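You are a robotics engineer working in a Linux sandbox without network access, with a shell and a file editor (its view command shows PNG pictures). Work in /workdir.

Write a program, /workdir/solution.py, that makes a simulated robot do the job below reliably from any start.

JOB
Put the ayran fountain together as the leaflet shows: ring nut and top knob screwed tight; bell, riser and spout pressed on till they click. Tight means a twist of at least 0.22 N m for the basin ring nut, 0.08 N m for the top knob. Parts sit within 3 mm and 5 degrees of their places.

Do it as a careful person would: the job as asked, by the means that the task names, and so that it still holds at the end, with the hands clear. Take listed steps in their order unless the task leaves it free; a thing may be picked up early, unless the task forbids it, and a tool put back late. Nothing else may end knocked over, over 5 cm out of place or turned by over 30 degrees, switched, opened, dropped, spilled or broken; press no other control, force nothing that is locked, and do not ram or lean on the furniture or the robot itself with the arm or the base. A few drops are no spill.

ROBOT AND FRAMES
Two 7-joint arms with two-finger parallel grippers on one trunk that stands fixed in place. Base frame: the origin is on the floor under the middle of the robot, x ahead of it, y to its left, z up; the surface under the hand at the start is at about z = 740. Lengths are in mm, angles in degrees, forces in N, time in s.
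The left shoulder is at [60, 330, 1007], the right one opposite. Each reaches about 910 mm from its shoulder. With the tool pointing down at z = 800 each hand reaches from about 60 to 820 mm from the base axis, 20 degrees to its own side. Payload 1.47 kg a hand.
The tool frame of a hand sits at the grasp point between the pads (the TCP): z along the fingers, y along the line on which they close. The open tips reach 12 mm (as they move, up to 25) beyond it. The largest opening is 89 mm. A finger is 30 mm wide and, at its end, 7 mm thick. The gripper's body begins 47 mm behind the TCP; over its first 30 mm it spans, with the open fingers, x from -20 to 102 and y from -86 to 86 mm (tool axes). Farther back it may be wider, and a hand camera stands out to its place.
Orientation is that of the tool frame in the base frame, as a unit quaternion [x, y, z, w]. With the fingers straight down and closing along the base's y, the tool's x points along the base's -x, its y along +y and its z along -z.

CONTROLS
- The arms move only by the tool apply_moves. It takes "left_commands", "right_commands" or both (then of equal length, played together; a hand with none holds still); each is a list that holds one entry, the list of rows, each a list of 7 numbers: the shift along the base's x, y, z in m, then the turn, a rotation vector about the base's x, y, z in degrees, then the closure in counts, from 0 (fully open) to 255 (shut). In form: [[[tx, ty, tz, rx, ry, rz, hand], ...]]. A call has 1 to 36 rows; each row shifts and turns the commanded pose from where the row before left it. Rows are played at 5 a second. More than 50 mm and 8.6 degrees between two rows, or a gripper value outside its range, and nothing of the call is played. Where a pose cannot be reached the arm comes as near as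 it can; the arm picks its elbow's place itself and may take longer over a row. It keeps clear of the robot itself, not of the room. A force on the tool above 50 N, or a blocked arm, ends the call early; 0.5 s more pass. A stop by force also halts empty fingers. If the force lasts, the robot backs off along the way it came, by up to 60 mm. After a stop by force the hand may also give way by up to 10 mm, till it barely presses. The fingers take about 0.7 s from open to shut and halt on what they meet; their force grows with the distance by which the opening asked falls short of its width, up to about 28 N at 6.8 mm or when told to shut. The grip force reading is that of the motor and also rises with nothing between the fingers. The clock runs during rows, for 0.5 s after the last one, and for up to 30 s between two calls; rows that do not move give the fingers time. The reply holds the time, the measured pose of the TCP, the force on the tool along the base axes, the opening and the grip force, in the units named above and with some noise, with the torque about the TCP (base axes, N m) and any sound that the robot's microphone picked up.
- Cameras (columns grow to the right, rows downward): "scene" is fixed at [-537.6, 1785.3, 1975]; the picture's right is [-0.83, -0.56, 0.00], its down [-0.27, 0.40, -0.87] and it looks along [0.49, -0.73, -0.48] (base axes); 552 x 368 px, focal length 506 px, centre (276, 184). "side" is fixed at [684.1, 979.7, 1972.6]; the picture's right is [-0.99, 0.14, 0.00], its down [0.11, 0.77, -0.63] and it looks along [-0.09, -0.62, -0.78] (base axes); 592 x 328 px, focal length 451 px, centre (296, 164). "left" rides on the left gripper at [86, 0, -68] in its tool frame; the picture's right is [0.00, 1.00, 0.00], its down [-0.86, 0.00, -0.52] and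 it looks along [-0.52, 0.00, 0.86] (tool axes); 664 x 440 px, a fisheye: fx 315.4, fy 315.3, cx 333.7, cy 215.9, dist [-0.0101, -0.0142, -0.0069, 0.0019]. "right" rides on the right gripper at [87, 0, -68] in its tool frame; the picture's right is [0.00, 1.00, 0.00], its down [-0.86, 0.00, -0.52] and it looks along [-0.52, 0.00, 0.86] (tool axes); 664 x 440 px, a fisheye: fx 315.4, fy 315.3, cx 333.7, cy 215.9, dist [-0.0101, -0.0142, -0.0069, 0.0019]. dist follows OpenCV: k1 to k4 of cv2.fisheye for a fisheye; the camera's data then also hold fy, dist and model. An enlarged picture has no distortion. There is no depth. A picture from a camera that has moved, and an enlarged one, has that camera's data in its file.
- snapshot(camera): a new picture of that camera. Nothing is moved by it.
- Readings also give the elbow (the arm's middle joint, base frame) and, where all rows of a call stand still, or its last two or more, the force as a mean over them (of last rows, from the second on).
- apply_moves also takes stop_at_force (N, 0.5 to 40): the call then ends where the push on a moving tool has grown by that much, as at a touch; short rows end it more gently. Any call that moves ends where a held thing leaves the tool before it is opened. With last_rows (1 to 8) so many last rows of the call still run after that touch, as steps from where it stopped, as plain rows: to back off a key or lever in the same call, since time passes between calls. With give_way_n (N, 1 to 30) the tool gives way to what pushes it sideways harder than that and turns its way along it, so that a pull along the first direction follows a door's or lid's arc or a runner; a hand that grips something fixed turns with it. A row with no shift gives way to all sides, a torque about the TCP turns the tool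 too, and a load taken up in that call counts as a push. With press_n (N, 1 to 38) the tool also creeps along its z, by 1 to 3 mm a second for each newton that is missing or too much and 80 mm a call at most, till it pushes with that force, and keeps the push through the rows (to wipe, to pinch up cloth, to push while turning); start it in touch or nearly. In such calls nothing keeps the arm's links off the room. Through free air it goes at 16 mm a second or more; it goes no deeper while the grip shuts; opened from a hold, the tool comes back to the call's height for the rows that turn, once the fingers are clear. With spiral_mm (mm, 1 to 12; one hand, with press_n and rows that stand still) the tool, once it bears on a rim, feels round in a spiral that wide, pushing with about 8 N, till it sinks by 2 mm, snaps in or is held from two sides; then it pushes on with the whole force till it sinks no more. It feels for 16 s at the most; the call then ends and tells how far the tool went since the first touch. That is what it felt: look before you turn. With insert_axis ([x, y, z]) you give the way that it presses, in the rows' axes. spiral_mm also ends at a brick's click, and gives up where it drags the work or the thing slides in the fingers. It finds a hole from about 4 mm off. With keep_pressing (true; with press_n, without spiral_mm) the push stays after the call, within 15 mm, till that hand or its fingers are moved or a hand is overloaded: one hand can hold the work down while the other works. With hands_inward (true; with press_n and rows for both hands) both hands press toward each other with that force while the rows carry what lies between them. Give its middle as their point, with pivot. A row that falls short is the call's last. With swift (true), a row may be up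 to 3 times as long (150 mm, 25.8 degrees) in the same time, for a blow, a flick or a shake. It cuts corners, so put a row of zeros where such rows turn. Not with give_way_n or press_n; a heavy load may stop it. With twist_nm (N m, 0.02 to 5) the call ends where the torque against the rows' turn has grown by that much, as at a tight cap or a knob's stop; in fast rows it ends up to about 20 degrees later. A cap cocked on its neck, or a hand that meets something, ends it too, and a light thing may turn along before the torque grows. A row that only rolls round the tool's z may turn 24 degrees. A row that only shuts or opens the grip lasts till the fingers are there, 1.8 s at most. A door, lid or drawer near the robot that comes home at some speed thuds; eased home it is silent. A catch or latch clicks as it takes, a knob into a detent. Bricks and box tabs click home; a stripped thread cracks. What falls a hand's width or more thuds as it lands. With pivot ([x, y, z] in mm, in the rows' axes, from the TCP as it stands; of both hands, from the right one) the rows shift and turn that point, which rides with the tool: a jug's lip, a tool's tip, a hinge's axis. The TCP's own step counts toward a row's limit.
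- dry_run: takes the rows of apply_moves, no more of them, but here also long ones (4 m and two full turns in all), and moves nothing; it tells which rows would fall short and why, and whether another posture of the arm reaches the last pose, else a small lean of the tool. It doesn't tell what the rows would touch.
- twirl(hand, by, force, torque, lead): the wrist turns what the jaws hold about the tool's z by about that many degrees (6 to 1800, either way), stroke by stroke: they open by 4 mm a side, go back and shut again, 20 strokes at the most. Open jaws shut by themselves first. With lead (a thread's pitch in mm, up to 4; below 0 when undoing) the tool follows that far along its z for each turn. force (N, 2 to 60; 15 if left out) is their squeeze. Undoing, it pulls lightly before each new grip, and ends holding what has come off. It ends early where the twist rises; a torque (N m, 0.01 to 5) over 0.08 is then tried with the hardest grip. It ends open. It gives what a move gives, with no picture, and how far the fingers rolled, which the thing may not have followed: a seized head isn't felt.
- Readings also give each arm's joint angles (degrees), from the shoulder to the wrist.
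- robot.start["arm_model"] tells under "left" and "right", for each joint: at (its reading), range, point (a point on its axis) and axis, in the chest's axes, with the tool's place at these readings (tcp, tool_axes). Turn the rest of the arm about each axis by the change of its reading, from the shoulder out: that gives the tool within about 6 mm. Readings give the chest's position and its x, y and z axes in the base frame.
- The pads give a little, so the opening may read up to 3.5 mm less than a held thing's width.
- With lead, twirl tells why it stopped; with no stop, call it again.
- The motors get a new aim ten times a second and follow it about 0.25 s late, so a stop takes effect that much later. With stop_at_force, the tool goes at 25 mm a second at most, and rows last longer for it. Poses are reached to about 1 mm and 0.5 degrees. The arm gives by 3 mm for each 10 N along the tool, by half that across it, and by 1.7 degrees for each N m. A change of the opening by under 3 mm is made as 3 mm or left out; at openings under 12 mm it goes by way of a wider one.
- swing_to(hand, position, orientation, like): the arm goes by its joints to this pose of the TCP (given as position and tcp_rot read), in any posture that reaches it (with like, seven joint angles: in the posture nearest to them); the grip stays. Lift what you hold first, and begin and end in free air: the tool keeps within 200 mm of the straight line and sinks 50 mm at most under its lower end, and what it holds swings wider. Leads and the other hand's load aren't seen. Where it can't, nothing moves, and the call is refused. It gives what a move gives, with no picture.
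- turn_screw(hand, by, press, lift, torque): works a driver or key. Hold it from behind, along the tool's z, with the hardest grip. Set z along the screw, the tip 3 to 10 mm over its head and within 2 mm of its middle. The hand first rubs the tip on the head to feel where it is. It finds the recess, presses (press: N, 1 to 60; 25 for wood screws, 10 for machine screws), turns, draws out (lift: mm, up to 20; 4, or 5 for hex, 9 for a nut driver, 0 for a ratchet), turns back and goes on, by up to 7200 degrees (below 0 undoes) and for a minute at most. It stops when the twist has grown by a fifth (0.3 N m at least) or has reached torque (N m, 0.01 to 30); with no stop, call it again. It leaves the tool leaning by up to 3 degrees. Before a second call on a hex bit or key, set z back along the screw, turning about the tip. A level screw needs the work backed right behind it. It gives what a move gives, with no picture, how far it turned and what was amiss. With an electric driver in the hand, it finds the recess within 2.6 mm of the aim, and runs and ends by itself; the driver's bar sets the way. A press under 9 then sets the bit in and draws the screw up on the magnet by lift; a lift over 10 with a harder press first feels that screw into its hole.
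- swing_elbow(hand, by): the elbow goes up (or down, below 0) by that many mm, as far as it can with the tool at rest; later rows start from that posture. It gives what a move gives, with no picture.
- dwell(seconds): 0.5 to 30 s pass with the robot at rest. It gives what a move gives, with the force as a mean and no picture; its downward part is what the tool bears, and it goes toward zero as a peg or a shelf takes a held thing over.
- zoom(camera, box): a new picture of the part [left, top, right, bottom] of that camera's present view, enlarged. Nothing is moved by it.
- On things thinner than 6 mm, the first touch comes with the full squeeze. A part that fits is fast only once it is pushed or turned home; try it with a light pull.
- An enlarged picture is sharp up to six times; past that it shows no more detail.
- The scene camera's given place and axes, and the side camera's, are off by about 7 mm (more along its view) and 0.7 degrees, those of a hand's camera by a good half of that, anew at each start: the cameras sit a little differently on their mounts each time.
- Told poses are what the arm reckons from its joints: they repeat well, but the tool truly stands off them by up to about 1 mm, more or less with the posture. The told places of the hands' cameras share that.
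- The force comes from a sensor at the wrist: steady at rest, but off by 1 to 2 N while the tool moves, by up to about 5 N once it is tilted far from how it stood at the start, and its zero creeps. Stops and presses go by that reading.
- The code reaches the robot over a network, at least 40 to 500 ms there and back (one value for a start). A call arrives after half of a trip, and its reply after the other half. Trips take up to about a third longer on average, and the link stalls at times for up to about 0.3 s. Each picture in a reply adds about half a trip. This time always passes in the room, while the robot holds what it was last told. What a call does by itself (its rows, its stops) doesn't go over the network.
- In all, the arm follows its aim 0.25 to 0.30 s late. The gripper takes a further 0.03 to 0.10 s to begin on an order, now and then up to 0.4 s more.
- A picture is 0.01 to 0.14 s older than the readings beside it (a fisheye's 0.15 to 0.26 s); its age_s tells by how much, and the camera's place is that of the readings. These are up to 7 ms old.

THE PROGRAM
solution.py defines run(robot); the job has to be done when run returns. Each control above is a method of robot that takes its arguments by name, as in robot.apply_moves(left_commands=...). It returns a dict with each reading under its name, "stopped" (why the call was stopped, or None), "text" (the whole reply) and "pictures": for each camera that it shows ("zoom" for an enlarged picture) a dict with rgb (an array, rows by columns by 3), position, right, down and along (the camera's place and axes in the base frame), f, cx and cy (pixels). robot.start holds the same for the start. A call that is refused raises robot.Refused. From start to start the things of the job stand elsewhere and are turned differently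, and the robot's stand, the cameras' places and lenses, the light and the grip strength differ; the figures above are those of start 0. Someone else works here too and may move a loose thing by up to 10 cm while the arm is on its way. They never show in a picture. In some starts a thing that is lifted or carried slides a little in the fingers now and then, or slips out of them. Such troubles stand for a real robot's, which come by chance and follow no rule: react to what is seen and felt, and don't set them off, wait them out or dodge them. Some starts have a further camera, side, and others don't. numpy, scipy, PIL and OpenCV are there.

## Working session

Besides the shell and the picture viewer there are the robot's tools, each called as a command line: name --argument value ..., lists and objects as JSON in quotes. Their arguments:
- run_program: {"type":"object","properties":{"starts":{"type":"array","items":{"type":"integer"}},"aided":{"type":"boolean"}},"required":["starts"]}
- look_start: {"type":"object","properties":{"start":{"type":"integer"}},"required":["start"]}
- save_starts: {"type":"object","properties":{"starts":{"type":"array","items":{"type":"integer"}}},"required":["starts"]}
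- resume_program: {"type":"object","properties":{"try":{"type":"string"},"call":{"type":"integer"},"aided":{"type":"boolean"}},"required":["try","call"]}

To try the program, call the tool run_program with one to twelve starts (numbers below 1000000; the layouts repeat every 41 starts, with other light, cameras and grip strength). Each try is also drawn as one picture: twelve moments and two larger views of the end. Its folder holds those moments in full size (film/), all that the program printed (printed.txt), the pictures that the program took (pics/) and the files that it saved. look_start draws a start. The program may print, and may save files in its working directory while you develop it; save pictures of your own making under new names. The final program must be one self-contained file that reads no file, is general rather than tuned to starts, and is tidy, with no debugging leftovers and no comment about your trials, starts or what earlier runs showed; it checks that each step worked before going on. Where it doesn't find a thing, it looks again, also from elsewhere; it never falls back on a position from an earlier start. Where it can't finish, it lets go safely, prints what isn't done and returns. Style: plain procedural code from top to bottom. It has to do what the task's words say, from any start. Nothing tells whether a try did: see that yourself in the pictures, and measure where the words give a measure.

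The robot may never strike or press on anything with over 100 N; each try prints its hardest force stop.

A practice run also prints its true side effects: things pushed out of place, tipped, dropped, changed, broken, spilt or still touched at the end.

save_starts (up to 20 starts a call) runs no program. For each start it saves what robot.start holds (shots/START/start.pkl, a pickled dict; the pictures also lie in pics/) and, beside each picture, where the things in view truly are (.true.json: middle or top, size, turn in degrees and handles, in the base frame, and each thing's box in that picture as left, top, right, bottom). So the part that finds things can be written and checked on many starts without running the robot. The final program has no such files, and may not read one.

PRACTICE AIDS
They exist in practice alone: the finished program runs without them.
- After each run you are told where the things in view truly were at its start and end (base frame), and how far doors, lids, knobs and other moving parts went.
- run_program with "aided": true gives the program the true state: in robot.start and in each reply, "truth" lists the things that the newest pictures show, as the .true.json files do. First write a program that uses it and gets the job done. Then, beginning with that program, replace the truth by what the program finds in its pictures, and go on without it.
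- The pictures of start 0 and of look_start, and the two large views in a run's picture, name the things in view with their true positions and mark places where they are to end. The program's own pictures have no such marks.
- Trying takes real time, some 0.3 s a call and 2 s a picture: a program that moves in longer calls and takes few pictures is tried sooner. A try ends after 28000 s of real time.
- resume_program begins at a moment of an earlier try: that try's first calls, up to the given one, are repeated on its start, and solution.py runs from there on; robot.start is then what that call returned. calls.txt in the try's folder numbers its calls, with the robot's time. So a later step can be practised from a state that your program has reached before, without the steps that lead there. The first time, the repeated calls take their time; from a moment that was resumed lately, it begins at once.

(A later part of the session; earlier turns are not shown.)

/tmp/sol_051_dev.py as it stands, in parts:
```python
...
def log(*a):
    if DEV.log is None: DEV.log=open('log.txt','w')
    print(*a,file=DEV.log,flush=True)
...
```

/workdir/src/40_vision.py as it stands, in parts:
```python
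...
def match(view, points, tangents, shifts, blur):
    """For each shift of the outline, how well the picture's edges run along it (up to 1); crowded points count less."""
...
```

run_program --starts '[107,110,113,114,116,120,121,123,124,127,129,132]'

```text
start 107: the program ran to its end; ended at 1617 s after 670 calls; force stops 0; side effects: none; picture: runs/053_start107/film.png
truly, at the start (base frame, mm): fountain base middle [551.0, 152.0, 788.0], turned -161.0 degrees; basin gasket middle [745.0, 42.0, 744.0], turned -172.0 degrees; copper basin middle [678.0, 447.0, 770.0], turned -88.0 degrees; pump impeller middle [460.0, 510.0, 749.0], turned -68.0 degrees; foam dish middle [668.0, -227.0, 756.0], turned 86.0 degrees; basin ring nut middle [485.0, 359.0, 748.0], turned 166.0 degrees; pump bell middle [546.0, -124.0, 770.0], turned -116.0 degrees; riser tube middle [486.0, -276.0, 753.0], turned 125.0 degrees; twin spout middle [440.0, -151.0, 754.0], turned -135.0 degrees; top knob middle [578.0, -8.0, 751.0], turned 162.0 degrees; tube stand middle [655.0, -25.0, 751.0], turned -90.0 degrees
truly, at the end (base frame, mm): fountain base middle [551.0, 152.0, 788.0], turned -161.0 degrees; basin gasket middle [552.0, 152.0, 794.0], turned -17.0 degrees; copper basin middle [551.0, 151.0, 829.0], turned -118.0 degrees; pump impeller middle [551.0, 152.0, 831.0], turned -66.0 degrees; foam dish middle [552.0, 152.0, 899.0], turned -176.0 degrees; basin ring nut middle [551.0, 152.0, 810.0], turned 139.0 degrees; pump bell middle [551.0, 152.0, 832.0], turned -95.0 degrees; riser tube middle [551.0, 152.0, 893.0], turned -128.0 degrees; twin spout middle [551.0, 152.0, 943.0], turned 154.0 degrees; top knob middle [551.0, 152.0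, 966.0], turned 150.0 degrees
Starting over: the gasket slipped out of the fingers
Starting over: the fingers missed the knob
Starting over: the ring nut slipped out of the fingers
Starting over: the impeller does not go on
Starting over: the impeller is not where it was
The fountain is put together.

start 110: the program ran to its end; ended at 1647 s after 735 calls; force stops 0; side effects: none; picture: runs/053_start110/film.png
truly, at the start (base frame, mm): fountain base middle [676.0, -38.0, 788.0], turned -44.0 degrees; basin gasket middle [376.0, 177.0, 744.0], turned -38.0 degrees; copper basin middle [728.0, 338.0, 770.0], turned -160.0 degrees; pump impeller middle [507.0, 379.0, 749.0], turned -104.0 degrees; foam dish middle [686.0, -348.0, 756.0], turned 17.0 degrees; basin ring nut middle [689.0, 135.0, 748.0], turned -56.0 degrees; pump bell middle [406.0, -336.0, 770.0], turned 69.0 degrees; riser tube middle [486.0, 45.0, 753.0], turned 137.0 degrees; twin spout middle [538.0, -272.0, 754.0], turned -31.0 degrees; top knob middle [387.0, -69.0, 751.0], turned 146.0 degrees; tube stand middle [655.0, -225.0, 751.0], turned -90.0 degrees
truly, at the end (base frame, mm): fountain base middle [593.0, 5.0, 788.0], turned -41.0 degrees; basin gasket middle [593.0, 4.0, 794.0], turned -10.0 degrees; copper basin middle [593.0, 4.0, 829.0], turned 170.0 degrees; pump impeller middle [593.0, 5.0, 831.0], turned -135.0 degrees; foam dish middle [593.0, 6.0, 899.0], turned 112.0 degrees; basin ring nut middle [593.0, 5.0, 810.0], turned -96.0 degrees; pump bell middle [593.0, 5.0, 833.0], turned 126.0 degrees; riser tube middle [593.0, 5.0, 893.0], turned -154.0 degrees; twin spout middle [593.0, 5.0, 943.0], turned 128.0 degrees; top knob middle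 [593.0, 5.0, 966.0], turned -37.0 degrees
Starting over: the dish slipped out of the fingers
Starting over: the knob slipped out of the fingers
Starting over: the knob slipped out of the fingers
Starting over: the knob slipped out of the fingers
Starting over: the knob slipped out of the fingers
Starting over: the knob slipped out of the fingers
Starting over: the knob slipped out of the fingers
Starting over: the knob slipped out of the fingers
The fountain is put together.

start 113: the program ran to its end; ended at 1223 s after 457 calls; force stops 0; side effects: none; picture: runs/053_start113/film.png
truly, at the start (base frame, mm): fountain base middle [681.0, -25.0, 788.0], turned -124.0 degrees; basin gasket middle [445.0, 84.0, 744.0], turned 84.0 degrees; copper basin middle [615.0, 308.0, 770.0], turned 139.0 degrees; pump impeller middle [510.0, 11.0, 749.0], turned -172.0 degrees; foam dish middle [612.0, -469.0, 756.0], turned -65.0 degrees; basin ring nut middle [366.0, 142.0, 748.0], turned 114.0 degrees; pump bell middle [555.0, -281.0, 770.0], turned 56.0 degrees; riser tube middle [449.0, -237.0, 753.0], turned 143.0 degrees; twin spout middle [494.0, -99.0, 754.0], turned 117.0 degrees; top knob middle [385.0, -94.0, 751.0], turned 107.0 degrees; tube stand middle [655.0, -225.0, 751.0], turned -90.0 degrees
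truly, at the end (base frame, mm): fountain base middle [626.0, 68.0, 788.0], turned -132.0 degrees; basin gasket middle [626.0, 69.0, 794.0], turned 172.0 degrees; copper basin middle [626.0, 69.0, 829.0], turned 123.0 degrees; pump impeller middle [407.0, -7.0, 749.0], turned -172.0 degrees; foam dish middle [467.0, 193.0, 756.0], turned -4.0 degrees; basin ring nut middle [469.0, 128.0, 761.0], turned 70.0 degrees; pump bell middle [346.0, -187.0, 770.0], turned 85.0 degrees; riser tube middle [449.0, -237.0, 753.0], turned 143.0 degrees; twin spout middle [494.0, -99.0, 754.0], turned 117.0 degrees; top knob middle [385.0, -94.0, 751.0], turned 107.0 degrees
Starting over: the ring nut slipped out of the fingers
Starting over: the ring nut is not as it was
Starting over: the left arm did not get there (None)
Starting over: the left arm did not get there (None)
Starting over: the left arm did not get there (None)
Starting over: the left arm did not get there (None)
Starting over: the ring nut is not as it was
Starting over: the ring nut is not as it was
Not mounted: ring nut, impeller, bell, riser, dish, spout, knob

start 114: the program ran to its end; ended at 1247 s after 498 calls; force stops 0; side effects: none; picture: runs/053_start114/film.png
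truly, at the start (base frame, mm): fountain base middle [622.0, 24.0, 788.0], turned -95.0 degrees; basin gasket middle [773.0, 74.0, 744.0], turned 119.0 degrees; copper basin middle [677.0, 317.0, 770.0], turned -54.0 degrees; pump impeller middle [472.0, 190.0, 749.0], turned -145.0 degrees; foam dish middle [703.0, -385.0, 756.0], turned 78.0 degrees; basin ring nut middle [448.0, 116.0, 748.0], turned -87.0 degrees; pump bell middle [542.0, -143.0, 770.0], turned -120.0 degrees; riser tube middle [534.0, -338.0, 753.0], turned -180.0 degrees; twin spout middle [441.0, -422.0, 754.0], turned -4.0 degrees; top knob middle [429.0, -13.0, 751.0], turned 19.0 degrees
truly, at the end (base frame, mm): fountain base middle [622.0, 24.0, 788.0], turned -95.0 degrees; basin gasket middle [621.0, 24.0, 794.0], turned -165.0 degrees; copper basin middle [622.0, 24.0, 829.0], turned -86.0 degrees; pump impeller middle [622.0, 24.0, 831.0], turned 171.0 degrees; foam dish middle [622.0, 24.0, 899.0], turned 123.0 degrees; basin ring nut middle [622.0, 24.0, 810.0], turned -143.0 degrees; pump bell middle [621.0, 24.0, 832.0], turned -85.0 degrees; riser tube middle [621.0, 24.0, 893.0], turned -156.0 degrees; twin spout middle [621.0, 24.0, 943.0], turned -35.0 degrees; top knob middle [621.0, 24.0, 966.0], turned 109.0 degrees
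Starting over: the riser slipped out of the fingers
Starting over: the spout slipped out of the fingers
Starting over: the knob slipped out of the fingers
The fountain is put together.

start 116: the program ran to its end; ended at 1044 s after 438 calls; force stops 0; side effects: none; picture: runs/053_start116/film.png
truly, at the start (base frame, mm): fountain base middle [557.0, 91.0, 788.0], turned -12.0 degrees; basin gasket middle [539.0, 380.0, 744.0], turned 95.0 degrees; copper basin middle [721.0, 349.0, 770.0], turned 25.0 degrees; pump impeller middle [428.0, 324.0, 749.0], turned 54.0 degrees; foam dish middle [832.0, -256.0, 756.0], turned -41.0 degrees; basin ring nut middle [762.0, 78.0, 748.0], turned -93.0 degrees; pump bell middle [512.0, -133.0, 770.0], turned -93.0 degrees; riser tube middle [445.0, -228.0, 753.0], turned -99.0 degrees; twin spout middle [602.0, -95.0, 754.0], turned 143.0 degrees; top knob middle [619.0, -304.0, 751.0], turned -107.0 degrees
truly, at the end (base frame, mm): fountain base middle [557.0, 91.0, 788.0], turned -12.0 degrees; basin gasket middle [556.0, 91.0, 794.0], turned 65.0 degrees; copper basin middle [556.0, 90.0, 829.0], turned -4.0 degrees; pump impeller middle [557.0, 91.0, 831.0], turned 77.0 degrees; foam dish middle [557.0, 91.0, 899.0], turned 87.0 degrees; basin ring nut middle [557.0, 91.0, 810.0], turned 157.0 degrees; pump bell middle [557.0, 91.0, 832.0], turned -77.0 degrees; riser tube middle [557.0, 91.0, 893.0], turned -121.0 degrees; twin spout middle [557.0, 91.0, 943.0], turned 139.0 degrees; top knob middle [557.0, 91.0, 966.0], turned 5.0 degrees
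Starting over: the knob is not as it was
The fountain is put together.

start 120: the program ran to its end; ended at 1453 s after 619 calls; force stops 0; side effects: none; picture: runs/053_start120/film.png
truly, at the start (base frame, mm): fountain base middle [697.0, 49.0, 788.0], turned 148.0 degrees; basin gasket middle [420.0, -9.0, 744.0], turned -43.0 degrees; copper basin middle [645.0, 367.0, 770.0], turned -152.0 degrees; pump impeller middle [416.0, 227.0, 749.0], turned -165.0 degrees; foam dish middle [676.0, -264.0, 756.0], turned 15.0 degrees; basin ring nut middle [519.0, 76.0, 748.0], turned -76.0 degrees; pump bell middle [451.0, -124.0, 770.0], turned -44.0 degrees; riser tube middle [454.0, -330.0, 753.0], turned -103.0 degrees; twin spout middle [402.0, -236.0, 754.0], turned -172.0 degrees; top knob middle [639.0, -409.0, 751.0], turned 154.0 degrees
truly, at the end (base frame, mm): fountain base middle [632.0, 75.0, 788.0], turned 146.0 degrees; basin gasket middle [633.0, 75.0, 794.0], turned 17.0 degrees; copper basin middle [632.0, 74.0, 829.0], turned -168.0 degrees; pump impeller middle [632.0, 75.0, 831.0], turned 143.0 degrees; foam dish middle [632.0, 75.0, 899.0], turned 90.0 degrees; basin ring nut middle [632.0, 75.0, 810.0], turned -117.0 degrees; pump bell middle [632.0, 75.0, 832.0], turned -20.0 degrees; riser tube middle [632.0, 75.0, 893.0], turned -145.0 degrees; twin spout middle [632.0, 75.0, 943.0], turned 159.0 degrees; top knob middle [549.0, 26.0, 750.0], turned 123.0 degrees
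Starting over: the dish is not as it was
Starting over: the knob slipped out of the fingers
Starting over: the knob slipped out of the fingers
Starting over: no room to take the knob
Starting over: no room to take the knob
Starting over: no room to take the knob
Starting over: no room to take the knob
Starting over: no room to take the knob
Starting over: no room to take the knob
Not mounted: knob

start 121: the program ran to its end; ended at 1223 s after 531 calls; force stops 0; side effects: none; picture: runs/053_start121/film.png
truly, at the start (base frame, mm): fountain base middle [602.0, 46.0, 788.0], turned -177.0 degrees; basin gasket middle [476.0, 364.0, 744.0], turned -7.0 degrees; copper basin middle [655.0, 289.0, 770.0], turned -103.0 degrees; pump impeller middle [396.0, 387.0, 749.0], turned 82.0 degrees; foam dish middle [752.0, -256.0, 756.0], turned 111.0 degrees; basin ring nut middle [412.0, 77.0, 748.0], turned 73.0 degrees; pump bell middle [758.0, -39.0, 770.0], turned 98.0 degrees; riser tube middle [416.0, -113.0, 753.0], turned -68.0 degrees; twin spout middle [388.0, -335.0, 754.0], turned -74.0 degrees; top knob middle [510.0, -114.0, 751.0], turned 162.0 degrees; tube stand middle [655.0, -125.0, 751.0], turned -90.0 degrees
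truly, at the end (base frame, mm): fountain base middle [602.0, 46.0, 788.0], turned -177.0 degrees; basin gasket middle [603.0, 46.0, 794.0], turned -38.0 degrees; copper basin middle [603.0, 47.0, 829.0], turned -134.0 degrees; pump impeller middle [603.0, 46.0, 831.0], turned 89.0 degrees; foam dish middle [602.0, 46.0, 900.0], turned 11.0 degrees; basin ring nut middle [602.0, 46.0, 810.0], turned 92.0 degrees; pump bell middle [602.0, 46.0, 833.0], turned 46.0 degrees; riser tube middle [602.0, 46.0, 894.0], turned 74.0 degrees; twin spout middle [602.0, 46.0, 944.0], turned 6.0 degrees; top knob middle [602.0, 46.0, 966.0], turned -135.0 degrees
Starting over: the basin is not as it was
The fountain is put together.

start 123: the program ran to its end; ended at 1281 s after 518 calls; force stops 0; side effects: none; picture: runs/053_start123/film.png
truly, at the start (base frame, mm): fountain base middle [687.0, 117.0, 788.0], turned 91.0 degrees; basin gasket middle [430.0, -79.0, 744.0], turned -171.0 degrees; copper basin middle [588.0, 370.0, 770.0], turned -16.0 degrees; pump impeller middle [331.0, 254.0, 749.0], turned -152.0 degrees; foam dish middle [613.0, -281.0, 756.0], turned 1.0 degrees; basin ring nut middle [446.0, 58.0, 748.0], turned 100.0 degrees; pump bell middle [564.0, -170.0, 770.0], turned -60.0 degrees; riser tube middle [579.0, -55.0, 753.0], turned 21.0 degrees; twin spout middle [830.0, -232.0, 754.0], turned 92.0 degrees; top knob middle [538.0, -386.0, 751.0], turned 99.0 degrees; tube stand middle [655.0, -125.0, 751.0], turned -90.0 degrees
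truly, at the end (base frame, mm): fountain base middle [652.0, 120.0, 788.0], turned 87.0 degrees; basin gasket middle [652.0, 120.0, 794.0], turned -96.0 degrees; copper basin middle [652.0, 121.0, 829.0], turned -16.0 degrees; pump impeller middle [652.0, 120.0, 831.0], turned 170.0 degrees; foam dish middle [651.0, 120.0, 900.0], turned -86.0 degrees; basin ring nut middle [652.0, 120.0, 810.0], turned 101.0 degrees; pump bell middle [652.0, 120.0, 833.0], turned 156.0 degrees; riser tube middle [652.0, 120.0, 894.0], turned 86.0 degrees; twin spout middle [652.0, 120.0, 944.0], turned -16.0 degrees; top knob middle [652.0, 120.0, 966.0], turned 89.0 degrees
Starting over: the bell is not as it was
The fountain is put together.

start 124: the program ran to its end; ended at 1131 s after 422 calls; force stops 0; side effects: none; picture: runs/053_start124/film.png
truly, at the start (base frame, mm): fountain base middle [641.0, 148.0, 788.0], turned -84.0 degrees; basin gasket middle [552.0, 425.0, 744.0], turned 168.0 degrees; copper basin middle [762.0, 383.0, 770.0], turned -2.0 degrees; pump impeller middle [622.0, 579.0, 749.0], turned 89.0 degrees; foam dish middle [566.0, -243.0, 756.0], turned 81.0 degrees; basin ring nut middle [515.0, 506.0, 748.0], turned 55.0 degrees; pump bell middle [505.0, 344.0, 770.0], turned 92.0 degrees; riser tube middle [511.0, -63.0, 753.0], turned 174.0 degrees; twin spout middle [437.0, 100.0, 754.0], turned -117.0 degrees; top knob middle [829.0, -178.0, 751.0], turned -32.0 degrees; tube stand middle [705.0, -25.0, 751.0], turned -90.0 degrees
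truly, at the end (base frame, mm): fountain base middle [641.0, 148.0, 788.0], turned -84.0 degrees; basin gasket middle [641.0, 148.0, 794.0], turned 122.0 degrees; copper basin middle [641.0, 147.0, 829.0], turned -16.0 degrees; pump impeller middle [642.0, 148.0, 831.0], turned 8.0 degrees; foam dish middle [642.0, 148.0, 900.0], turned 129.0 degrees; basin ring nut middle [641.0, 148.0, 810.0], turned 11.0 degrees; pump bell middle [641.0, 148.0, 833.0], turned 60.0 degrees; riser tube middle [641.0, 148.0, 894.0], turned -156.0 degrees; twin spout middle [641.0, 148.0, 944.0], turned 125.0 degrees; top knob middle [641.0, 148.0, 966.0], turned -171.0 degrees
The fountain is put together.

start 127: the program ran to its end; ended at 1063 s after 418 calls; force stops 0; side effects: none; picture: runs/053_start127/film.png
truly, at the start (base frame, mm): fountain base middle [642.0, 42.0, 788.0], turned -68.0 degrees; basin gasket middle [460.0, 68.0, 744.0], turned 142.0 degrees; copper basin middle [656.0, 356.0, 770.0], turned -69.0 degrees; pump impeller middle [380.0, 239.0, 749.0], turned 127.0 degrees; foam dish middle [739.0, -364.0, 756.0], turned 83.0 degrees; basin ring nut middle [348.0, 31.0, 748.0], turned -89.0 degrees; pump bell middle [436.0, -225.0, 770.0], turned -118.0 degrees; riser tube middle [401.0, -100.0, 753.0], turned 94.0 degrees; twin spout middle [453.0, -327.0, 754.0], turned -159.0 degrees; top knob middle [581.0, -219.0, 751.0], turned -155.0 degrees; tube stand middle [655.0, -225.0, 751.0], turned -90.0 degrees
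truly, at the end (base frame, mm): fountain base middle [623.0, 56.0, 788.0], turned -64.0 degrees; basin gasket middle [623.0, 56.0, 794.0], turned 171.0 degrees; copper basin middle [623.0, 57.0, 829.0], turned -85.0 degrees; pump impeller middle [623.0, 56.0, 831.0], turned 118.0 degrees; foam dish middle [623.0, 55.0, 900.0], turned 132.0 degrees; basin ring nut middle [623.0, 56.0, 810.0], turned -87.0 degrees; pump bell middle [623.0, 56.0, 833.0], turned -78.0 degrees; riser tube middle [623.0, 56.0, 894.0], turned -120.0 degrees; twin spout middle [623.0, 56.0, 944.0], turned 150.0 degrees; top knob middle [623.0, 56.0, 966.0], turned -79.0 degrees
The fountain is put together.

start 129: the program ran to its end; ended at 1056 s after 472 calls; force stops 0; side effects: none; picture: runs/053_start129/film.png
truly, at the start (base frame, mm): fountain base middle [747.0, 136.0, 788.0], turned -53.0 degrees; basin gasket middle [425.0, 104.0, 744.0], turned 170.0 degrees; copper basin middle [720.0, 410.0, 770.0], turned -168.0 degrees; pump impeller middle [588.0, 235.0, 749.0], turned 21.0 degrees; foam dish middle [698.0, -197.0, 756.0], turned -93.0 degrees; basin ring nut middle [500.0, 67.0, 748.0], turned 66.0 degrees; pump bell middle [560.0, -185.0, 770.0], turned 173.0 degrees; riser tube middle [501.0, -24.0, 753.0], turned 70.0 degrees; twin spout middle [477.0, -146.0, 754.0], turned 82.0 degrees; top knob middle [817.0, -175.0, 751.0], turned -141.0 degrees
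truly, at the end (base frame, mm): fountain base middle [657.0, 130.0, 788.0], turned -47.0 degrees; basin gasket middle [656.0, 130.0, 794.0], turned -146.0 degrees; copper basin middle [657.0, 130.0, 829.0], turned 162.0 degrees; pump impeller middle [657.0, 130.0, 831.0], turned 46.0 degrees; foam dish middle [657.0, 129.0, 900.0], turned -68.0 degrees; basin ring nut middle [657.0, 130.0, 810.0], turned 69.0 degrees; pump bell middle [657.0, 130.0, 833.0], turned -83.0 degrees; riser tube middle [657.0, 130.0, 894.0], turned -125.0 degrees; twin spout middle [657.0, 130.0, 944.0], turned 156.0 degrees; top knob middle [657.0, 130.0, 966.0], turned -133.0 degrees
The fountain is put together.

start 132: the program ran to its end; ended at 1029 s after 444 calls; force stops 0; side effects: none; picture: runs/053_start132/film.png
truly, at the start (base frame, mm): fountain base middle [635.0, 24.0, 788.0], turned -90.0 degrees; basin gasket middle [389.0, 49.0, 744.0], turned 64.0 degrees; copper basin middle [707.0, 239.0, 770.0], turned 92.0 degrees; pump impeller middle [460.0, 410.0, 749.0], turned -177.0 degrees; foam dish middle [752.0, -341.0, 756.0], turned -74.0 degrees; basin ring nut middle [584.0, 417.0, 748.0], turned 127.0 degrees; pump bell middle [557.0, -232.0, 770.0], turned 108.0 degrees; riser tube middle [660.0, -221.0, 753.0], turned -108.0 degrees; twin spout middle [397.0, -201.0, 754.0], turned 124.0 degrees; top knob middle [786.0, -41.0, 751.0], turned 46.0 degrees; tube stand middle [655.0, -125.0, 751.0], turned -90.0 degrees
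truly, at the end (base frame, mm): fountain base middle [612.0, 37.0, 788.0], turned -86.0 degrees; basin gasket middle [611.0, 36.0, 794.0], turned 122.0 degrees; copper basin middle [613.0, 36.0, 829.0], turned 76.0 degrees; pump impeller middle [612.0, 37.0, 831.0], turned 95.0 degrees; foam dish middle [612.0, 36.0, 900.0], turned -39.0 degrees; basin ring nut middle [612.0, 37.0, 810.0], turned 67.0 degrees; pump bell middle [612.0, 37.0, 833.0], turned 123.0 degrees; riser tube middle [612.0, 37.0, 894.0], turned -149.0 degrees; twin spout middle [612.0, 37.0, 944.0], turned 132.0 degrees; top knob middle [612.0, 37.0, 966.0], turned -109.0 degrees
The fountain is put together.
```

```bash
cd /workdir; cat tools/lg.sh; f=runs/053_start110/log.txt; grep -n "^!!\|^>> \(pick\|hand_over\|set_down\|mount\|relocate\)" $f | tail -60 | cut -c1-110
```

```text
#!/bin/bash
# lg.sh dir fromcall tocall [width]: compact log
d=$(ls -d /workdir/runs/*$1* | tail -1)
awk -v n=${2:-0} -v m=${3:-99999} '($1+0>=n){on=1} ($1+0>m){exit} on' $d/log.txt | grep -v '^CMP\|^== ' | sed -e "s/'stop_at_force'/saf/; s/, /,/g; s/  */ /g; s/ E \[[^]]*\]//; s/ apply / /; s/'//g; s/ | *$//" | if [ -z "$J" ]; then sed 's/ J \[[^]]*\]//'; else cat; fi | cut -c1-${4:-250}
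215:>> relocate right riser True call 75
216:>> pick right riser True call 75
226:>> set_down right call 84
234:>> relocate right dish True call 90
235:>> pick right dish True call 90
246:!! relocate Trouble the dish slipped out of the fingers
378:>> relocate right dish True call 131
379:>> pick right dish True call 131
391:>> set_down right call 142
400:>> pick left base True call 148
417:>> mount gasket call 163
419:>> pick left gasket False call 163
445:>> mount basin call 183
447:>> pick left basin False call 183
476:>> mount ring nut call 206
478:>> pick left ring nut False call 206
509:>> mount impeller call 231
515:>> pick left impeller False call 233
540:>> mount bell call 252
542:>> pick left bell False call 252
570:>> mount riser call 274
572:>> pick right riser False call 274
585:>> hand_over riser call 286
622:>> mount dish call 316
624:>> pick left dish False call 316
684:>> mount spout call 360
686:>> pick right spout False call 360
699:>> hand_over spout call 372
744:>> mount knob call 408
746:>> pick right knob False call 408
759:>> hand_over knob call 420
776:>> set_down left call 435
778:!! set_down Trouble the knob slipped out of the fingers
819:>> mount knob call 447
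821:>> pick left knob False call 447
833:!! mount Trouble the knob slipped out of the fingers
873:>> relocate left knob True call 469
874:>> pick left knob True call 469
886:>> set_down left call 480
888:!! set_down Trouble the knob slipped out of the fingers
928:>> relocate left knob True call 492
929:>> pick left knob True call 492
941:>> set_down left call 503
950:>> mount knob call 509
952:>> pick right knob False call 509
965:>> hand_over knob call 521
983:>> set_down left call 537
991:>> pick left knob False call 543
1001:!! mount Trouble the knob slipped out of the fingers
1059:>> mount knob call 570
1061:>> pick left knob False call 570
1073:!! set_on Trouble the knob slipped out of the fingers
1131:>> mount knob call 598
1133:>> pick left knob False call 598
1143:!! mount Trouble the knob slipped out of the fingers
1201:>> mount knob call 625
1203:>> pick left knob False call 625
1213:!! mount Trouble the knob slipped out of the fingers
1271:>> mount knob call 652
1273:>> pick left knob False call 652
```

```bash
cd /workdir; for r in "428 436" "447 457" "476 482" "536 552" "574 582" "602 608" "630 635" "656 664"; do tools/lg.sh 053_start110 $r 170 | grep -v "FIT scan"; echo; done
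```

```text
428 t993 l {saf: 5} 7 [401.1,-13.6,872.2] F [-0.1,-0.4,-0.9] T [-0.07,-0.01,0.01] w 38.9 g 0.0 | head pan,tilt: [-1.3,51.6]
429 t994 l {saf: 4} 4 [401.3,-17.6,869.0] F [0.1,-0.2,-0.7] T [-0.06,0.01,-0.01] w 38.9 g 0.1 | head pan,tilt: [-1.3,51.6]
430 t995 l 1 [401.2,-17.5,868.0] F [-0.2,-0.7,-0.2] T [-0.01,0.0,0.03] w 22.9 g 27.4 | head pan,tilt: [-1.3,51.6]
431 t996 l 3 [401.2,-17.5,868.0] F [-0.3,-0.9,-0.1] T [-0.02,-0.01,0.05] w 22.9 g 28.6 | head pan,tilt: [-1.3,51.6]
432 t998 r 1 [400.5,-59.7,850.4] F [1.5,2.9,-1.4] T [-0.1,0.13,0.21] w 33.6 g 0.0 | head pan,tilt: [-1.3,51.6]
433 t1000 r 7 [400.4,-109.7,898.8] F [1.4,2.5,-1.6] T [-0.04,0.12,0.19] w 33.6 g 0.0 | head pan,tilt: [-1.3,51.6]
434 t1002 r 10 [400.6,-110.1,1070.2] F [1.6,2.6,-1.6] T [-0.06,0.13,0.21] w 33.6 g 0.0 | head pan,tilt: [-1.3,51.6]
435 t1004 swing r {to: [300.0,-390.0,1080.0]} [299.8,-390.0,1079.5] F [0.0,0.8,-0.3] T [-0.09,-0.01,0.0] w 33.6 g 0.1 | head pan,tilt: [-1.3,51.6]
>> set_down left call 435
436 t1009 l 22 [437.6,-87.7,840.7] F [-0.3,-0.7,-0.3] T [0.1,-0.04,0.0] w 0.0 g 22.7 | head pan,tilt: [-1.3,51.6] / stopped in row 19 (left hand): the held thing left the
!! set_down Trouble the knob slipped out of the fingers
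>> free_hands call 436

>> lay_out call 447
SITE [592. 5. 740.] yaw -44
>> mount knob call 447
>> pick left knob False call 447
448 t1037 swing r {to: [300.0,-390.0,1080.0]} [299.2,-389.6,1079.4] F [0.4,1.0,-0.2] T [-0.14,0.07,0.0] w 88.7 g 0.1 | head pan,tilt: [-1.3,51.6]
449 t1038 l 1 [300.0,389.9,1079.8] F [-0.3,-0.5,-0.4] T [0.09,-0.05,0.0] w 42.3 g 0.0 | head pan,tilt: [-1.3,51.6]
450 t1041 swing l {to: [580.0,330.0,1080.0]} [580.2,330.2,1079.8] F [-0.5,-0.6,-0.4] T [0.08,-0.07,0.0] w 42.3 g 0.2 | head pan,tilt: [-1.3,51.6]
451 t1049 l 34 [450.0,-79.3,828.4] F [-0.4,-0.5,-0.3] T [0.07,-0.05,0.0] w 42.3 g 0.0 | head pan,tilt: [-1.3,51.6]
452 FIT look_closely [knob] 0.82 at [450.5 -80.2 739.8] moved [ 0.4 -1.4 -0.1] [-0. -0. 0.]
453 t1051 l 1 [449.9,-79.1,828.2] F [-0.4,-0.5,-0.3] T [0.07,-0.06,0.0] w 42.3 g 0.0 | head pan,tilt: [-1.3,51.6]
454 t1052 l 4 [451.0,-80.1,795.2] F [-0.3,-0.5,-0.2] T [0.08,-0.04,0.0] w 42.3 g 0.1 | head pan,tilt: [-1.3,51.6]
455 t1054 l {saf: 6} 7 [450.3,-80.0,767.1] F [-0.4,-0.6,-0.3] T [0.07,-0.05,0.0] w 42.3 g 0.1 | head pan,tilt: [-1.3,51.6]
456 t1055 l 1 [450.3,-79.9,766.9] F [-0.3,-0.6,-0.2] T [0.09,-0.04,0.01] w 22.3 g 28.1 | head pan,tilt: [-1.3,51.6]
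457 t1057 l 3 [450.3,-79.9,766.9] F [-0.3,-0.5,-0.2] T [0.09,-0.04,0.01] w 22.3 g 28.2 | head pan,tilt: [-1.3,51.6]

476 t1102 l 4 [437.0,-76.6,794.4] F [-0.2,-0.5,-0.3] T [0.07,-0.02,0.0] w 42.9 g 0.0 | head pan,tilt: [-1.3,51.6]
477 t1104 l {saf: 6} 7 [436.7,-76.6,766.7] F [-0.2,-0.6,-0.1] T [0.08,-0.01,0.01] w 42.3 g 0.1 | head pan,tilt: [-1.3,51.6]
478 t1105 l 1 [436.8,-76.3,767.3] F [-0.1,-0.7,0.9] T [0.07,-0.04,0.0] w 22.3 g 27.7 | head pan,tilt: [-1.3,51.6]
479 t1106 l 3 [436.8,-76.3,767.3] F [0.2,-1.0,1.2] T [0.07,-0.04,0.0] w 22.3 g 28.2 | head pan,tilt: [-1.3,51.6]
480 t1108 l 7 [437.0,-76.4,817.2] F [-0.1,-0.6,-1.0] T [0.07,-0.01,0.0] w 22.3 g 28.0 | head pan,tilt: [-1.3,51.6]
>> set_down left call 480
481 t1110 l 29 [435.2,-80.6,859.6] F [-0.3,-0.7,-0.2] T [0.1,-0.02,0.01] w 0.0 g 15.4 | head pan,tilt: [-1.3,51.6] / stopped in row 5 (left hand): the held thing left the
!! set_down Trouble the knob slipped out of the fingers
>> free_hands call 481
482 t1112 l 11 [435.6,-80.8,1070.1] F [-0.3,-0.5,-0.4] T [0.06,-0.04,0.01] w 0.0 g 15.9 | head pan,tilt: [-1.3,51.6]

536 t1227 r 8 [519.8,130.8,1070.6] F [2.0,3.1,-1.7] T [-0.09,0.18,0.24] w 33.1 g 0.0 | head pan,tilt: [-1.3,51.6]
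537 t1230 swing r {to: [300.0,-390.0,1080.0]} [299.8,-390.2,1080.4] F [0.4,0.8,-0.5] T [-0.1,0.08,0.01] w 33.1 g 0.0 | head pan,tilt: [-1.3,51.6]
>> set_down left call 537
538 t1234 l 17 [558.1,193.1,811.8] F [-0.2,-0.2,-0.1] T [0.02,-0.01,0.01] w 22.3 g 27.9 | head pan,tilt: [-1.3,51.6]
539 FIT look_in_hand [knob] 0.90 at [558. 193. 778.8] moved [ 0.3 -0. 1.1] [-0.1 0. 0. ]
539 FIT look_in_hand [knob] 0.91 at [557.9 193. 778.7] moved [ 0.2 -0. 1.2] [-0. 0.2 0. ]
540 t1236 l 1 [556.7,193.0,802.7] F [0.1,-0.2,0.0] T [0.02,0.02,0.02] w 22.3 g 27.7 | head pan,tilt: [-1.3,51.6]
541 t1239 l {saf: 3} 12 [556.5,193.3,772.8] F [0.0,-0.2,0.0] T [0.03,-0.02,0.01] w 22.3 g 28.0 | head pan,tilt: [-1.3,51.6] / stopped in row 12 (left hand): TOUCH
542 t1240 l 1 [556.5,193.4,772.7] F [-0.1,-0.2,-0.1] T [0.03,-0.01,0.01] w 38.3 g 0.1 | head pan,tilt: [-1.3,51.6]
543 t1242 l 8 [556.6,194.0,837.9] F [-0.1,-0.3,-0.5] T [0.05,0.0,0.01] w 38.3 g 0.1 | head pan,tilt: [-1.3,51.6]
>> pick left knob False call 543
544 t1243 l 1 [556.6,194.0,837.8] F [0.0,-0.3,-0.5] T [0.04,0.01,0.01] w 42.3 g 0.2 | head pan,tilt: [-1.3,51.6]
545 t1245 l 7 [557.4,193.1,826.9] F [-0.1,-0.2,-0.3] T [0.02,0.0,0.01] w 42.3 g 0.0 | head pan,tilt: [-1.3,51.6]
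546 FIT look_closely [knob] 0.88 at [556.9 193.3 740.1] moved [-0.3 0.2 0.1] [ 0. -0. 0.]
547 t1246 l 1 [557.4,193.1,827.0] F [-0.1,-0.2,-0.2] T [0.03,0.0,0.02] w 42.3 g 0.1 | head pan,tilt: [-1.3,51.6]
548 t1248 l 4 [556.6,193.1,795.0] F [-0.2,-0.3,-0.2] T [0.05,-0.02,0.01] w 42.3 g 0.1 | head pan,tilt: [-1.3,51.6]
549 t1250 l {saf: 6} 7 [557.1,193.2,767.2] F [-0.2,-0.2,-0.1] T [0.02,-0.02,0.02] w 42.3 g 0.1 | head pan,tilt: [-1.3,51.6]
550 t1251 l 1 [557.1,193.2,767.2] F [-0.2,-0.2,0.0] T [0.03,-0.01,0.01] w 22.9 g 28.1 | head pan,tilt: [-1.3,51.6]
551 t1252 l 3 [557.1,193.2,767.2] F [-0.3,-0.1,-0.1] T [0.02,-0.03,0.01] w 22.9 g 27.9 | head pan,tilt: [-1.3,51.6]
552 t1254 l 6 [557.3,193.1,810.4] F [-0.2,-0.1,-0.4] T [0.02,-0.02,0.01] w 0.0 g 22.7 | head pan,tilt: [-1.3,51.6] / stopped in row 5 (left hand): the held thing left the
!! mount Trouble the knob slipped out of the fingers
>> free_hands call 552

574 t1302 l 1 [556.7,191.4,828.0] F [-0.4,-0.1,0.0] T [0.01,-0.05,0.01] w 43.2 g 0.0 | head pan,tilt: [-1.3,51.6]
575 t1303 l 4 [556.6,194.2,795.3] F [-0.5,-0.2,-0.1] T [0.03,-0.06,0.01] w 43.2 g 0.1 | head pan,tilt: [-1.3,51.6]
576 t1305 l {saf: 6} 7 [556.5,193.1,767.3] F [-0.4,-0.2,-0.1] T [0.03,-0.05,0.01] w 43.2 g 0.0 | head pan,tilt: [-1.3,51.6]
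577 t1306 l 1 [556.2,193.8,767.0] F [-0.6,-0.3,-0.2] T [0.03,-0.07,0.0] w 22.9 g 28.4 | head pan,tilt: [-1.3,51.6]
578 t1308 l 3 [556.2,193.8,767.0] F [-0.6,-0.2,-0.3] T [0.04,-0.06,0.01] w 22.9 g 28.2 | head pan,tilt: [-1.3,51.6]
579 t1310 l 6 [556.1,193.7,811.8] F [-0.4,-0.2,-0.8] T [0.03,-0.05,0.01] w 22.9 g 27.9 | head pan,tilt: [-1.3,51.6]
>> set_on knob call 579
580 t1311 l 16 [556.5,189.7,902.5] F [-0.4,-0.2,-0.3] T [0.03,-0.06,0.01] w 0.0 g 22.6 | head pan,tilt: [-1.3,51.6] / stopped in row 6 (left hand): the held thing left th
!! set_on Trouble the knob slipped out of the fingers
>> free_hands call 580
581 t1314 l 9 [556.3,189.8,1069.8] F [-0.3,-0.1,-0.2] T [0.02,-0.03,0.01] w 0.0 g 22.7 | head pan,tilt: [-1.3,51.6]
582 t1316 swing l {to: [300.0,390.0,1080.0]} [299.7,390.1,1079.7] F [-0.4,-0.1,-0.1] T [0.02,-0.04,0.01] w 0.0 g 22.2 | head pan,tilt: [-1.3,51.6]

602 t1357 l 1 [556.4,216.5,827.5] F [-0.5,-0.1,-0.2] T [0.0,-0.07,0.02] w 42.9 g 0.0 | head pan,tilt: [-1.3,51.6]
603 t1359 l 4 [555.6,218.7,794.5] F [-0.5,-0.2,-0.1] T [0.03,-0.06,0.02] w 42.9 g 0.0 | head pan,tilt: [-1.3,51.6]
604 t1361 l {saf: 6} 7 [555.5,217.6,766.9] F [-0.5,-0.1,-0.2] T [0.0,-0.06,0.01] w 42.9 g 0.0 | head pan,tilt: [-1.3,51.6]
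605 t1362 l 1 [555.5,217.8,766.9] F [-0.5,-0.2,-0.2] T [0.01,-0.06,0.01] w 22.0 g 27.6 | head pan,tilt: [-1.3,51.6]
606 t1363 l 3 [555.5,217.7,766.9] F [-0.5,-0.2,-0.2] T [0.02,-0.06,0.02] w 22.0 g 27.2 | head pan,tilt: [-1.3,51.6]
607 t1365 l 6 [556.0,217.8,812.9] F [-0.4,0.1,-0.4] T [-0.02,-0.06,0.01] w 0.0 g 22.8 | head pan,tilt: [-1.3,51.6] / stopped in row 6 (left hand): the held thing left the
!! mount Trouble the knob slipped out of the fingers
>> free_hands call 607
608 t1368 l 13 [555.7,218.1,1069.8] F [-0.7,-0.2,-0.2] T [0.02,-0.09,0.0] w 0.0 g 22.8 | head pan,tilt: [-1.3,51.6]

630 t1413 l 4 [562.6,242.0,794.6] F [-0.5,-0.4,-0.3] T [0.05,-0.06,0.01] w 42.9 g 0.0 | head pan,tilt: [-1.3,51.6]
631 t1415 l {saf: 6} 7 [561.7,241.9,767.1] F [-0.5,-0.4,-0.2] T [0.05,-0.08,0.02] w 42.9 g 0.1 | head pan,tilt: [-1.3,51.6]
632 t1416 l 1 [561.7,241.9,767.2] F [-0.5,-0.3,-0.2] T [0.03,-0.06,0.01] w 22.3 g 28.2 | head pan,tilt: [-1.3,51.6]
633 t1417 l 3 [561.7,241.9,767.2] F [-0.7,-0.3,-0.2] T [0.04,-0.08,0.02] w 22.3 g 28.0 | head pan,tilt: [-1.3,51.6]
634 t1418 l 6 [562.0,242.1,812.2] F [-0.5,-0.4,-0.4] T [0.06,-0.07,0.01] w 0.0 g 22.7 | head pan,tilt: [-1.3,51.6] / stopped in row 6 (left hand): the held thing left the
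!! mount Trouble the knob slipped out of the fingers
>> free_hands call 634
635 t1422 l 13 [561.8,241.9,1069.9] F [-0.6,-0.5,-0.4] T [0.06,-0.09,0.02] w 0.0 g 22.8 | head pan,tilt: [-1.3,51.6]

656 t1468 l 1 [557.0,241.9,827.3] F [-0.8,-0.4,-0.3] T [0.05,-0.11,0.01] w 43.2 g 0.0 | head pan,tilt: [-1.3,51.6]
657 t1469 l 4 [555.3,243.9,795.2] F [-0.8,-0.5,-0.3] T [0.07,-0.12,0.02] w 43.2 g 0.1 | head pan,tilt: [-1.3,51.6]
658 t1471 l {saf: 6} 7 [556.2,243.5,767.3] F [-0.7,-0.4,-0.2] T [0.05,-0.08,0.02] w 43.2 g 0.0 | head pan,tilt: [-1.3,51.6]
659 t1472 l 1 [556.4,243.6,767.4] F [-1.2,-0.1,2.1] T [0.04,-0.05,0.01] w 22.0 g 27.6 | head pan,tilt: [-1.3,51.6]
660 t1474 l 3 [556.4,243.6,767.4] F [-1.2,-0.2,2.2] T [0.06,-0.06,0.01] w 22.0 g 28.2 | head pan,tilt: [-1.3,51.6]
661 t1475 l 6 [556.3,243.8,812.2] F [-0.6,-0.4,-1.0] T [0.05,-0.09,0.02] w 22.0 g 27.7 | head pan,tilt: [-1.3,51.6]
>> set_on knob call 661
662 t1480 l 17 [570.3,16.2,1027.3] F [-0.6,-0.5,-1.0] T [0.07,-0.07,0.01] w 22.0 g 27.8 | head pan,tilt: [-1.3,51.6]
663 FIT look_in_hand [knob] 0.74 at [569.6 16.5 999.6] moved [-0.3 -0. 0.3] [0.1 0.2 0. ]
663 FIT look_in_hand [knob] 0.74 at [569.5 16.5 999.5] moved [-0.3 -0. 0.4] [ 0.1 0.3 -0. ]
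664 FIT look_at_host [spout] 0.85 at [593.1 5.4 925.5] moved [ 1.2 0.8 -0.5] [-0. -0. 0.1]
```

```bash
cd /workdir; cat > /tmp/slips.py <<'E'
import glob,re,collections,sys
tot=collections.Counter(); sl=collections.Counter()
for f in sorted(glob.glob('/workdir/runs/0[45][13]_*/log.txt')):
    if '043' in f: continue
    seq=[]; 
    for l in open(f):
        m=re.match(r'>> pick (\w+) (.*) (True|False) call',l)
        if m: seq.append([m[2],m[1][0]+('~' if m[3]=='True' else ''),0]); 
        m=re.match(r'>> hand_over (.*) call',l)
        if m: seq.append([m[1],'H',0])
        if l.startswith('!!') and 'slipped' in l: seq[-1][2]=1
    if any(s[2] for s in seq):
        print(f.split('/')[-2],' '.join((s[0][:3].upper()+'!' if s[2] else s[0][:3])+':'+s[1] for s in seq))
        for s in seq: tot[s[0]]+=1; sl[s[0]]+=s[2]
print({k:'%d/%d'%(sl[k],tot[k]) for k in tot})
E
python3 /tmp/slips.py
```

```text
041_start57 dis:r~ spo:r~ bas:l~ gas:l bas:l rin:l imp:l bel:l ris:r ris:H DIS!:l DIS!:l dis:l spo:r spo:H kno:r kno:H kno:l
041_start78 gas:l~ bel:r~ ris:l~ DIS!:r~ dis:r~ KNO!:l~ kno:l~ gas:l bas:l rin:l imp:l bel:l ris:r ris:H dis:l spo:r SPO!:H spo:r spo:r spo:r spo:r spo:r spo:r spo:r
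041_start84 dis:r~ kno:l~ kno:r~ kno:r~ bas:l~ gas:l bas:l RIN!:l rin:l imp:l bel:l ris:r ris:H dis:l spo:r spo:H kno:r kno:H KNO!:l kno:r kno:r~ kno:r kno:r kno:r kno:r
041_start85 RIN!:l~ ris:r~ gas:l bas:l rin:l IMP!:l
051_start104 rin:l~ RIS!:l~ dis:r~ dis:r~ gas:l bas:l rin:l imp:l bel:l ris:r RIS!:H ris:l~ ris:r ris:H dis:l spo:r spo:H kno:r kno:H kno:l
051_start86 dis:r~ kno:r~ gas:l bas:l rin:l imp:l BEL!:l bel:r bel:r bel:r bel:r bel:r bel:r bel:r
051_start93 rin:l~ ris:r~ dis:r~ gas:l bas:l rin:l imp:l bel:l ris:r RIS!:H ris:r ris:H dis:l spo:r spo:H kno:r kno:H KNO!:l KNO!:l kno:l
053_start107 GAS!:l~ dis:r~ kno:r~ kno:r~ gas:l bas:l RIN!:l rin:l imp:l imp:l bel:l bel:l ris:r ris:H dis:l spo:r spo:H kno:r kno:H kno:l
053_start110 rin:l~ bel:r~ ris:r~ DIS!:r~ dis:r~ bas:l~ gas:l bas:l rin:l imp:l bel:l ris:r ris:H dis:l spo:r spo:H kno:r KNO!:H KNO!:l KNO!:l~ kno:l~ kno:r kno:H KNO!:l KNO!:l KNO!:l KNO!:l kno:l
053_start113 imp:l~ bel:r~ dis:r~ bas:l~ gas:l bas:l RIN!:l rin:l rin:l~ rin:l~ rin:l rin:l
053_start114 gas:l~ dis:r~ gas:l bas:l rin:l imp:l bel:l ris:r RIS!:H ris:r ris:H dis:l spo:r SPO!:H spo:r spo:r spo:H kno:r KNO!:H kno:r kno:H kno:l
053_start120 rin:l~ dis:r~ rin:l~ dis:r~ bas:l~ gas:l bas:l rin:l imp:l bel:l ris:r ris:H dis:l spo:r spo:H kno:r KNO!:H kno:r~ KNO!:l kno:l~ kno:l~ kno:l~ kno:l~ kno:l~ kno:l~
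{'dish': '4/26', 'spout': '2/29', 'base': '0/5', 'gasket': '1/15', 'basin': '0/12', 'ring nut': '4/25', 'impeller': '1/13', 'bell': '1/21', 'riser': '4/30', 'knob': '14/58'}
```

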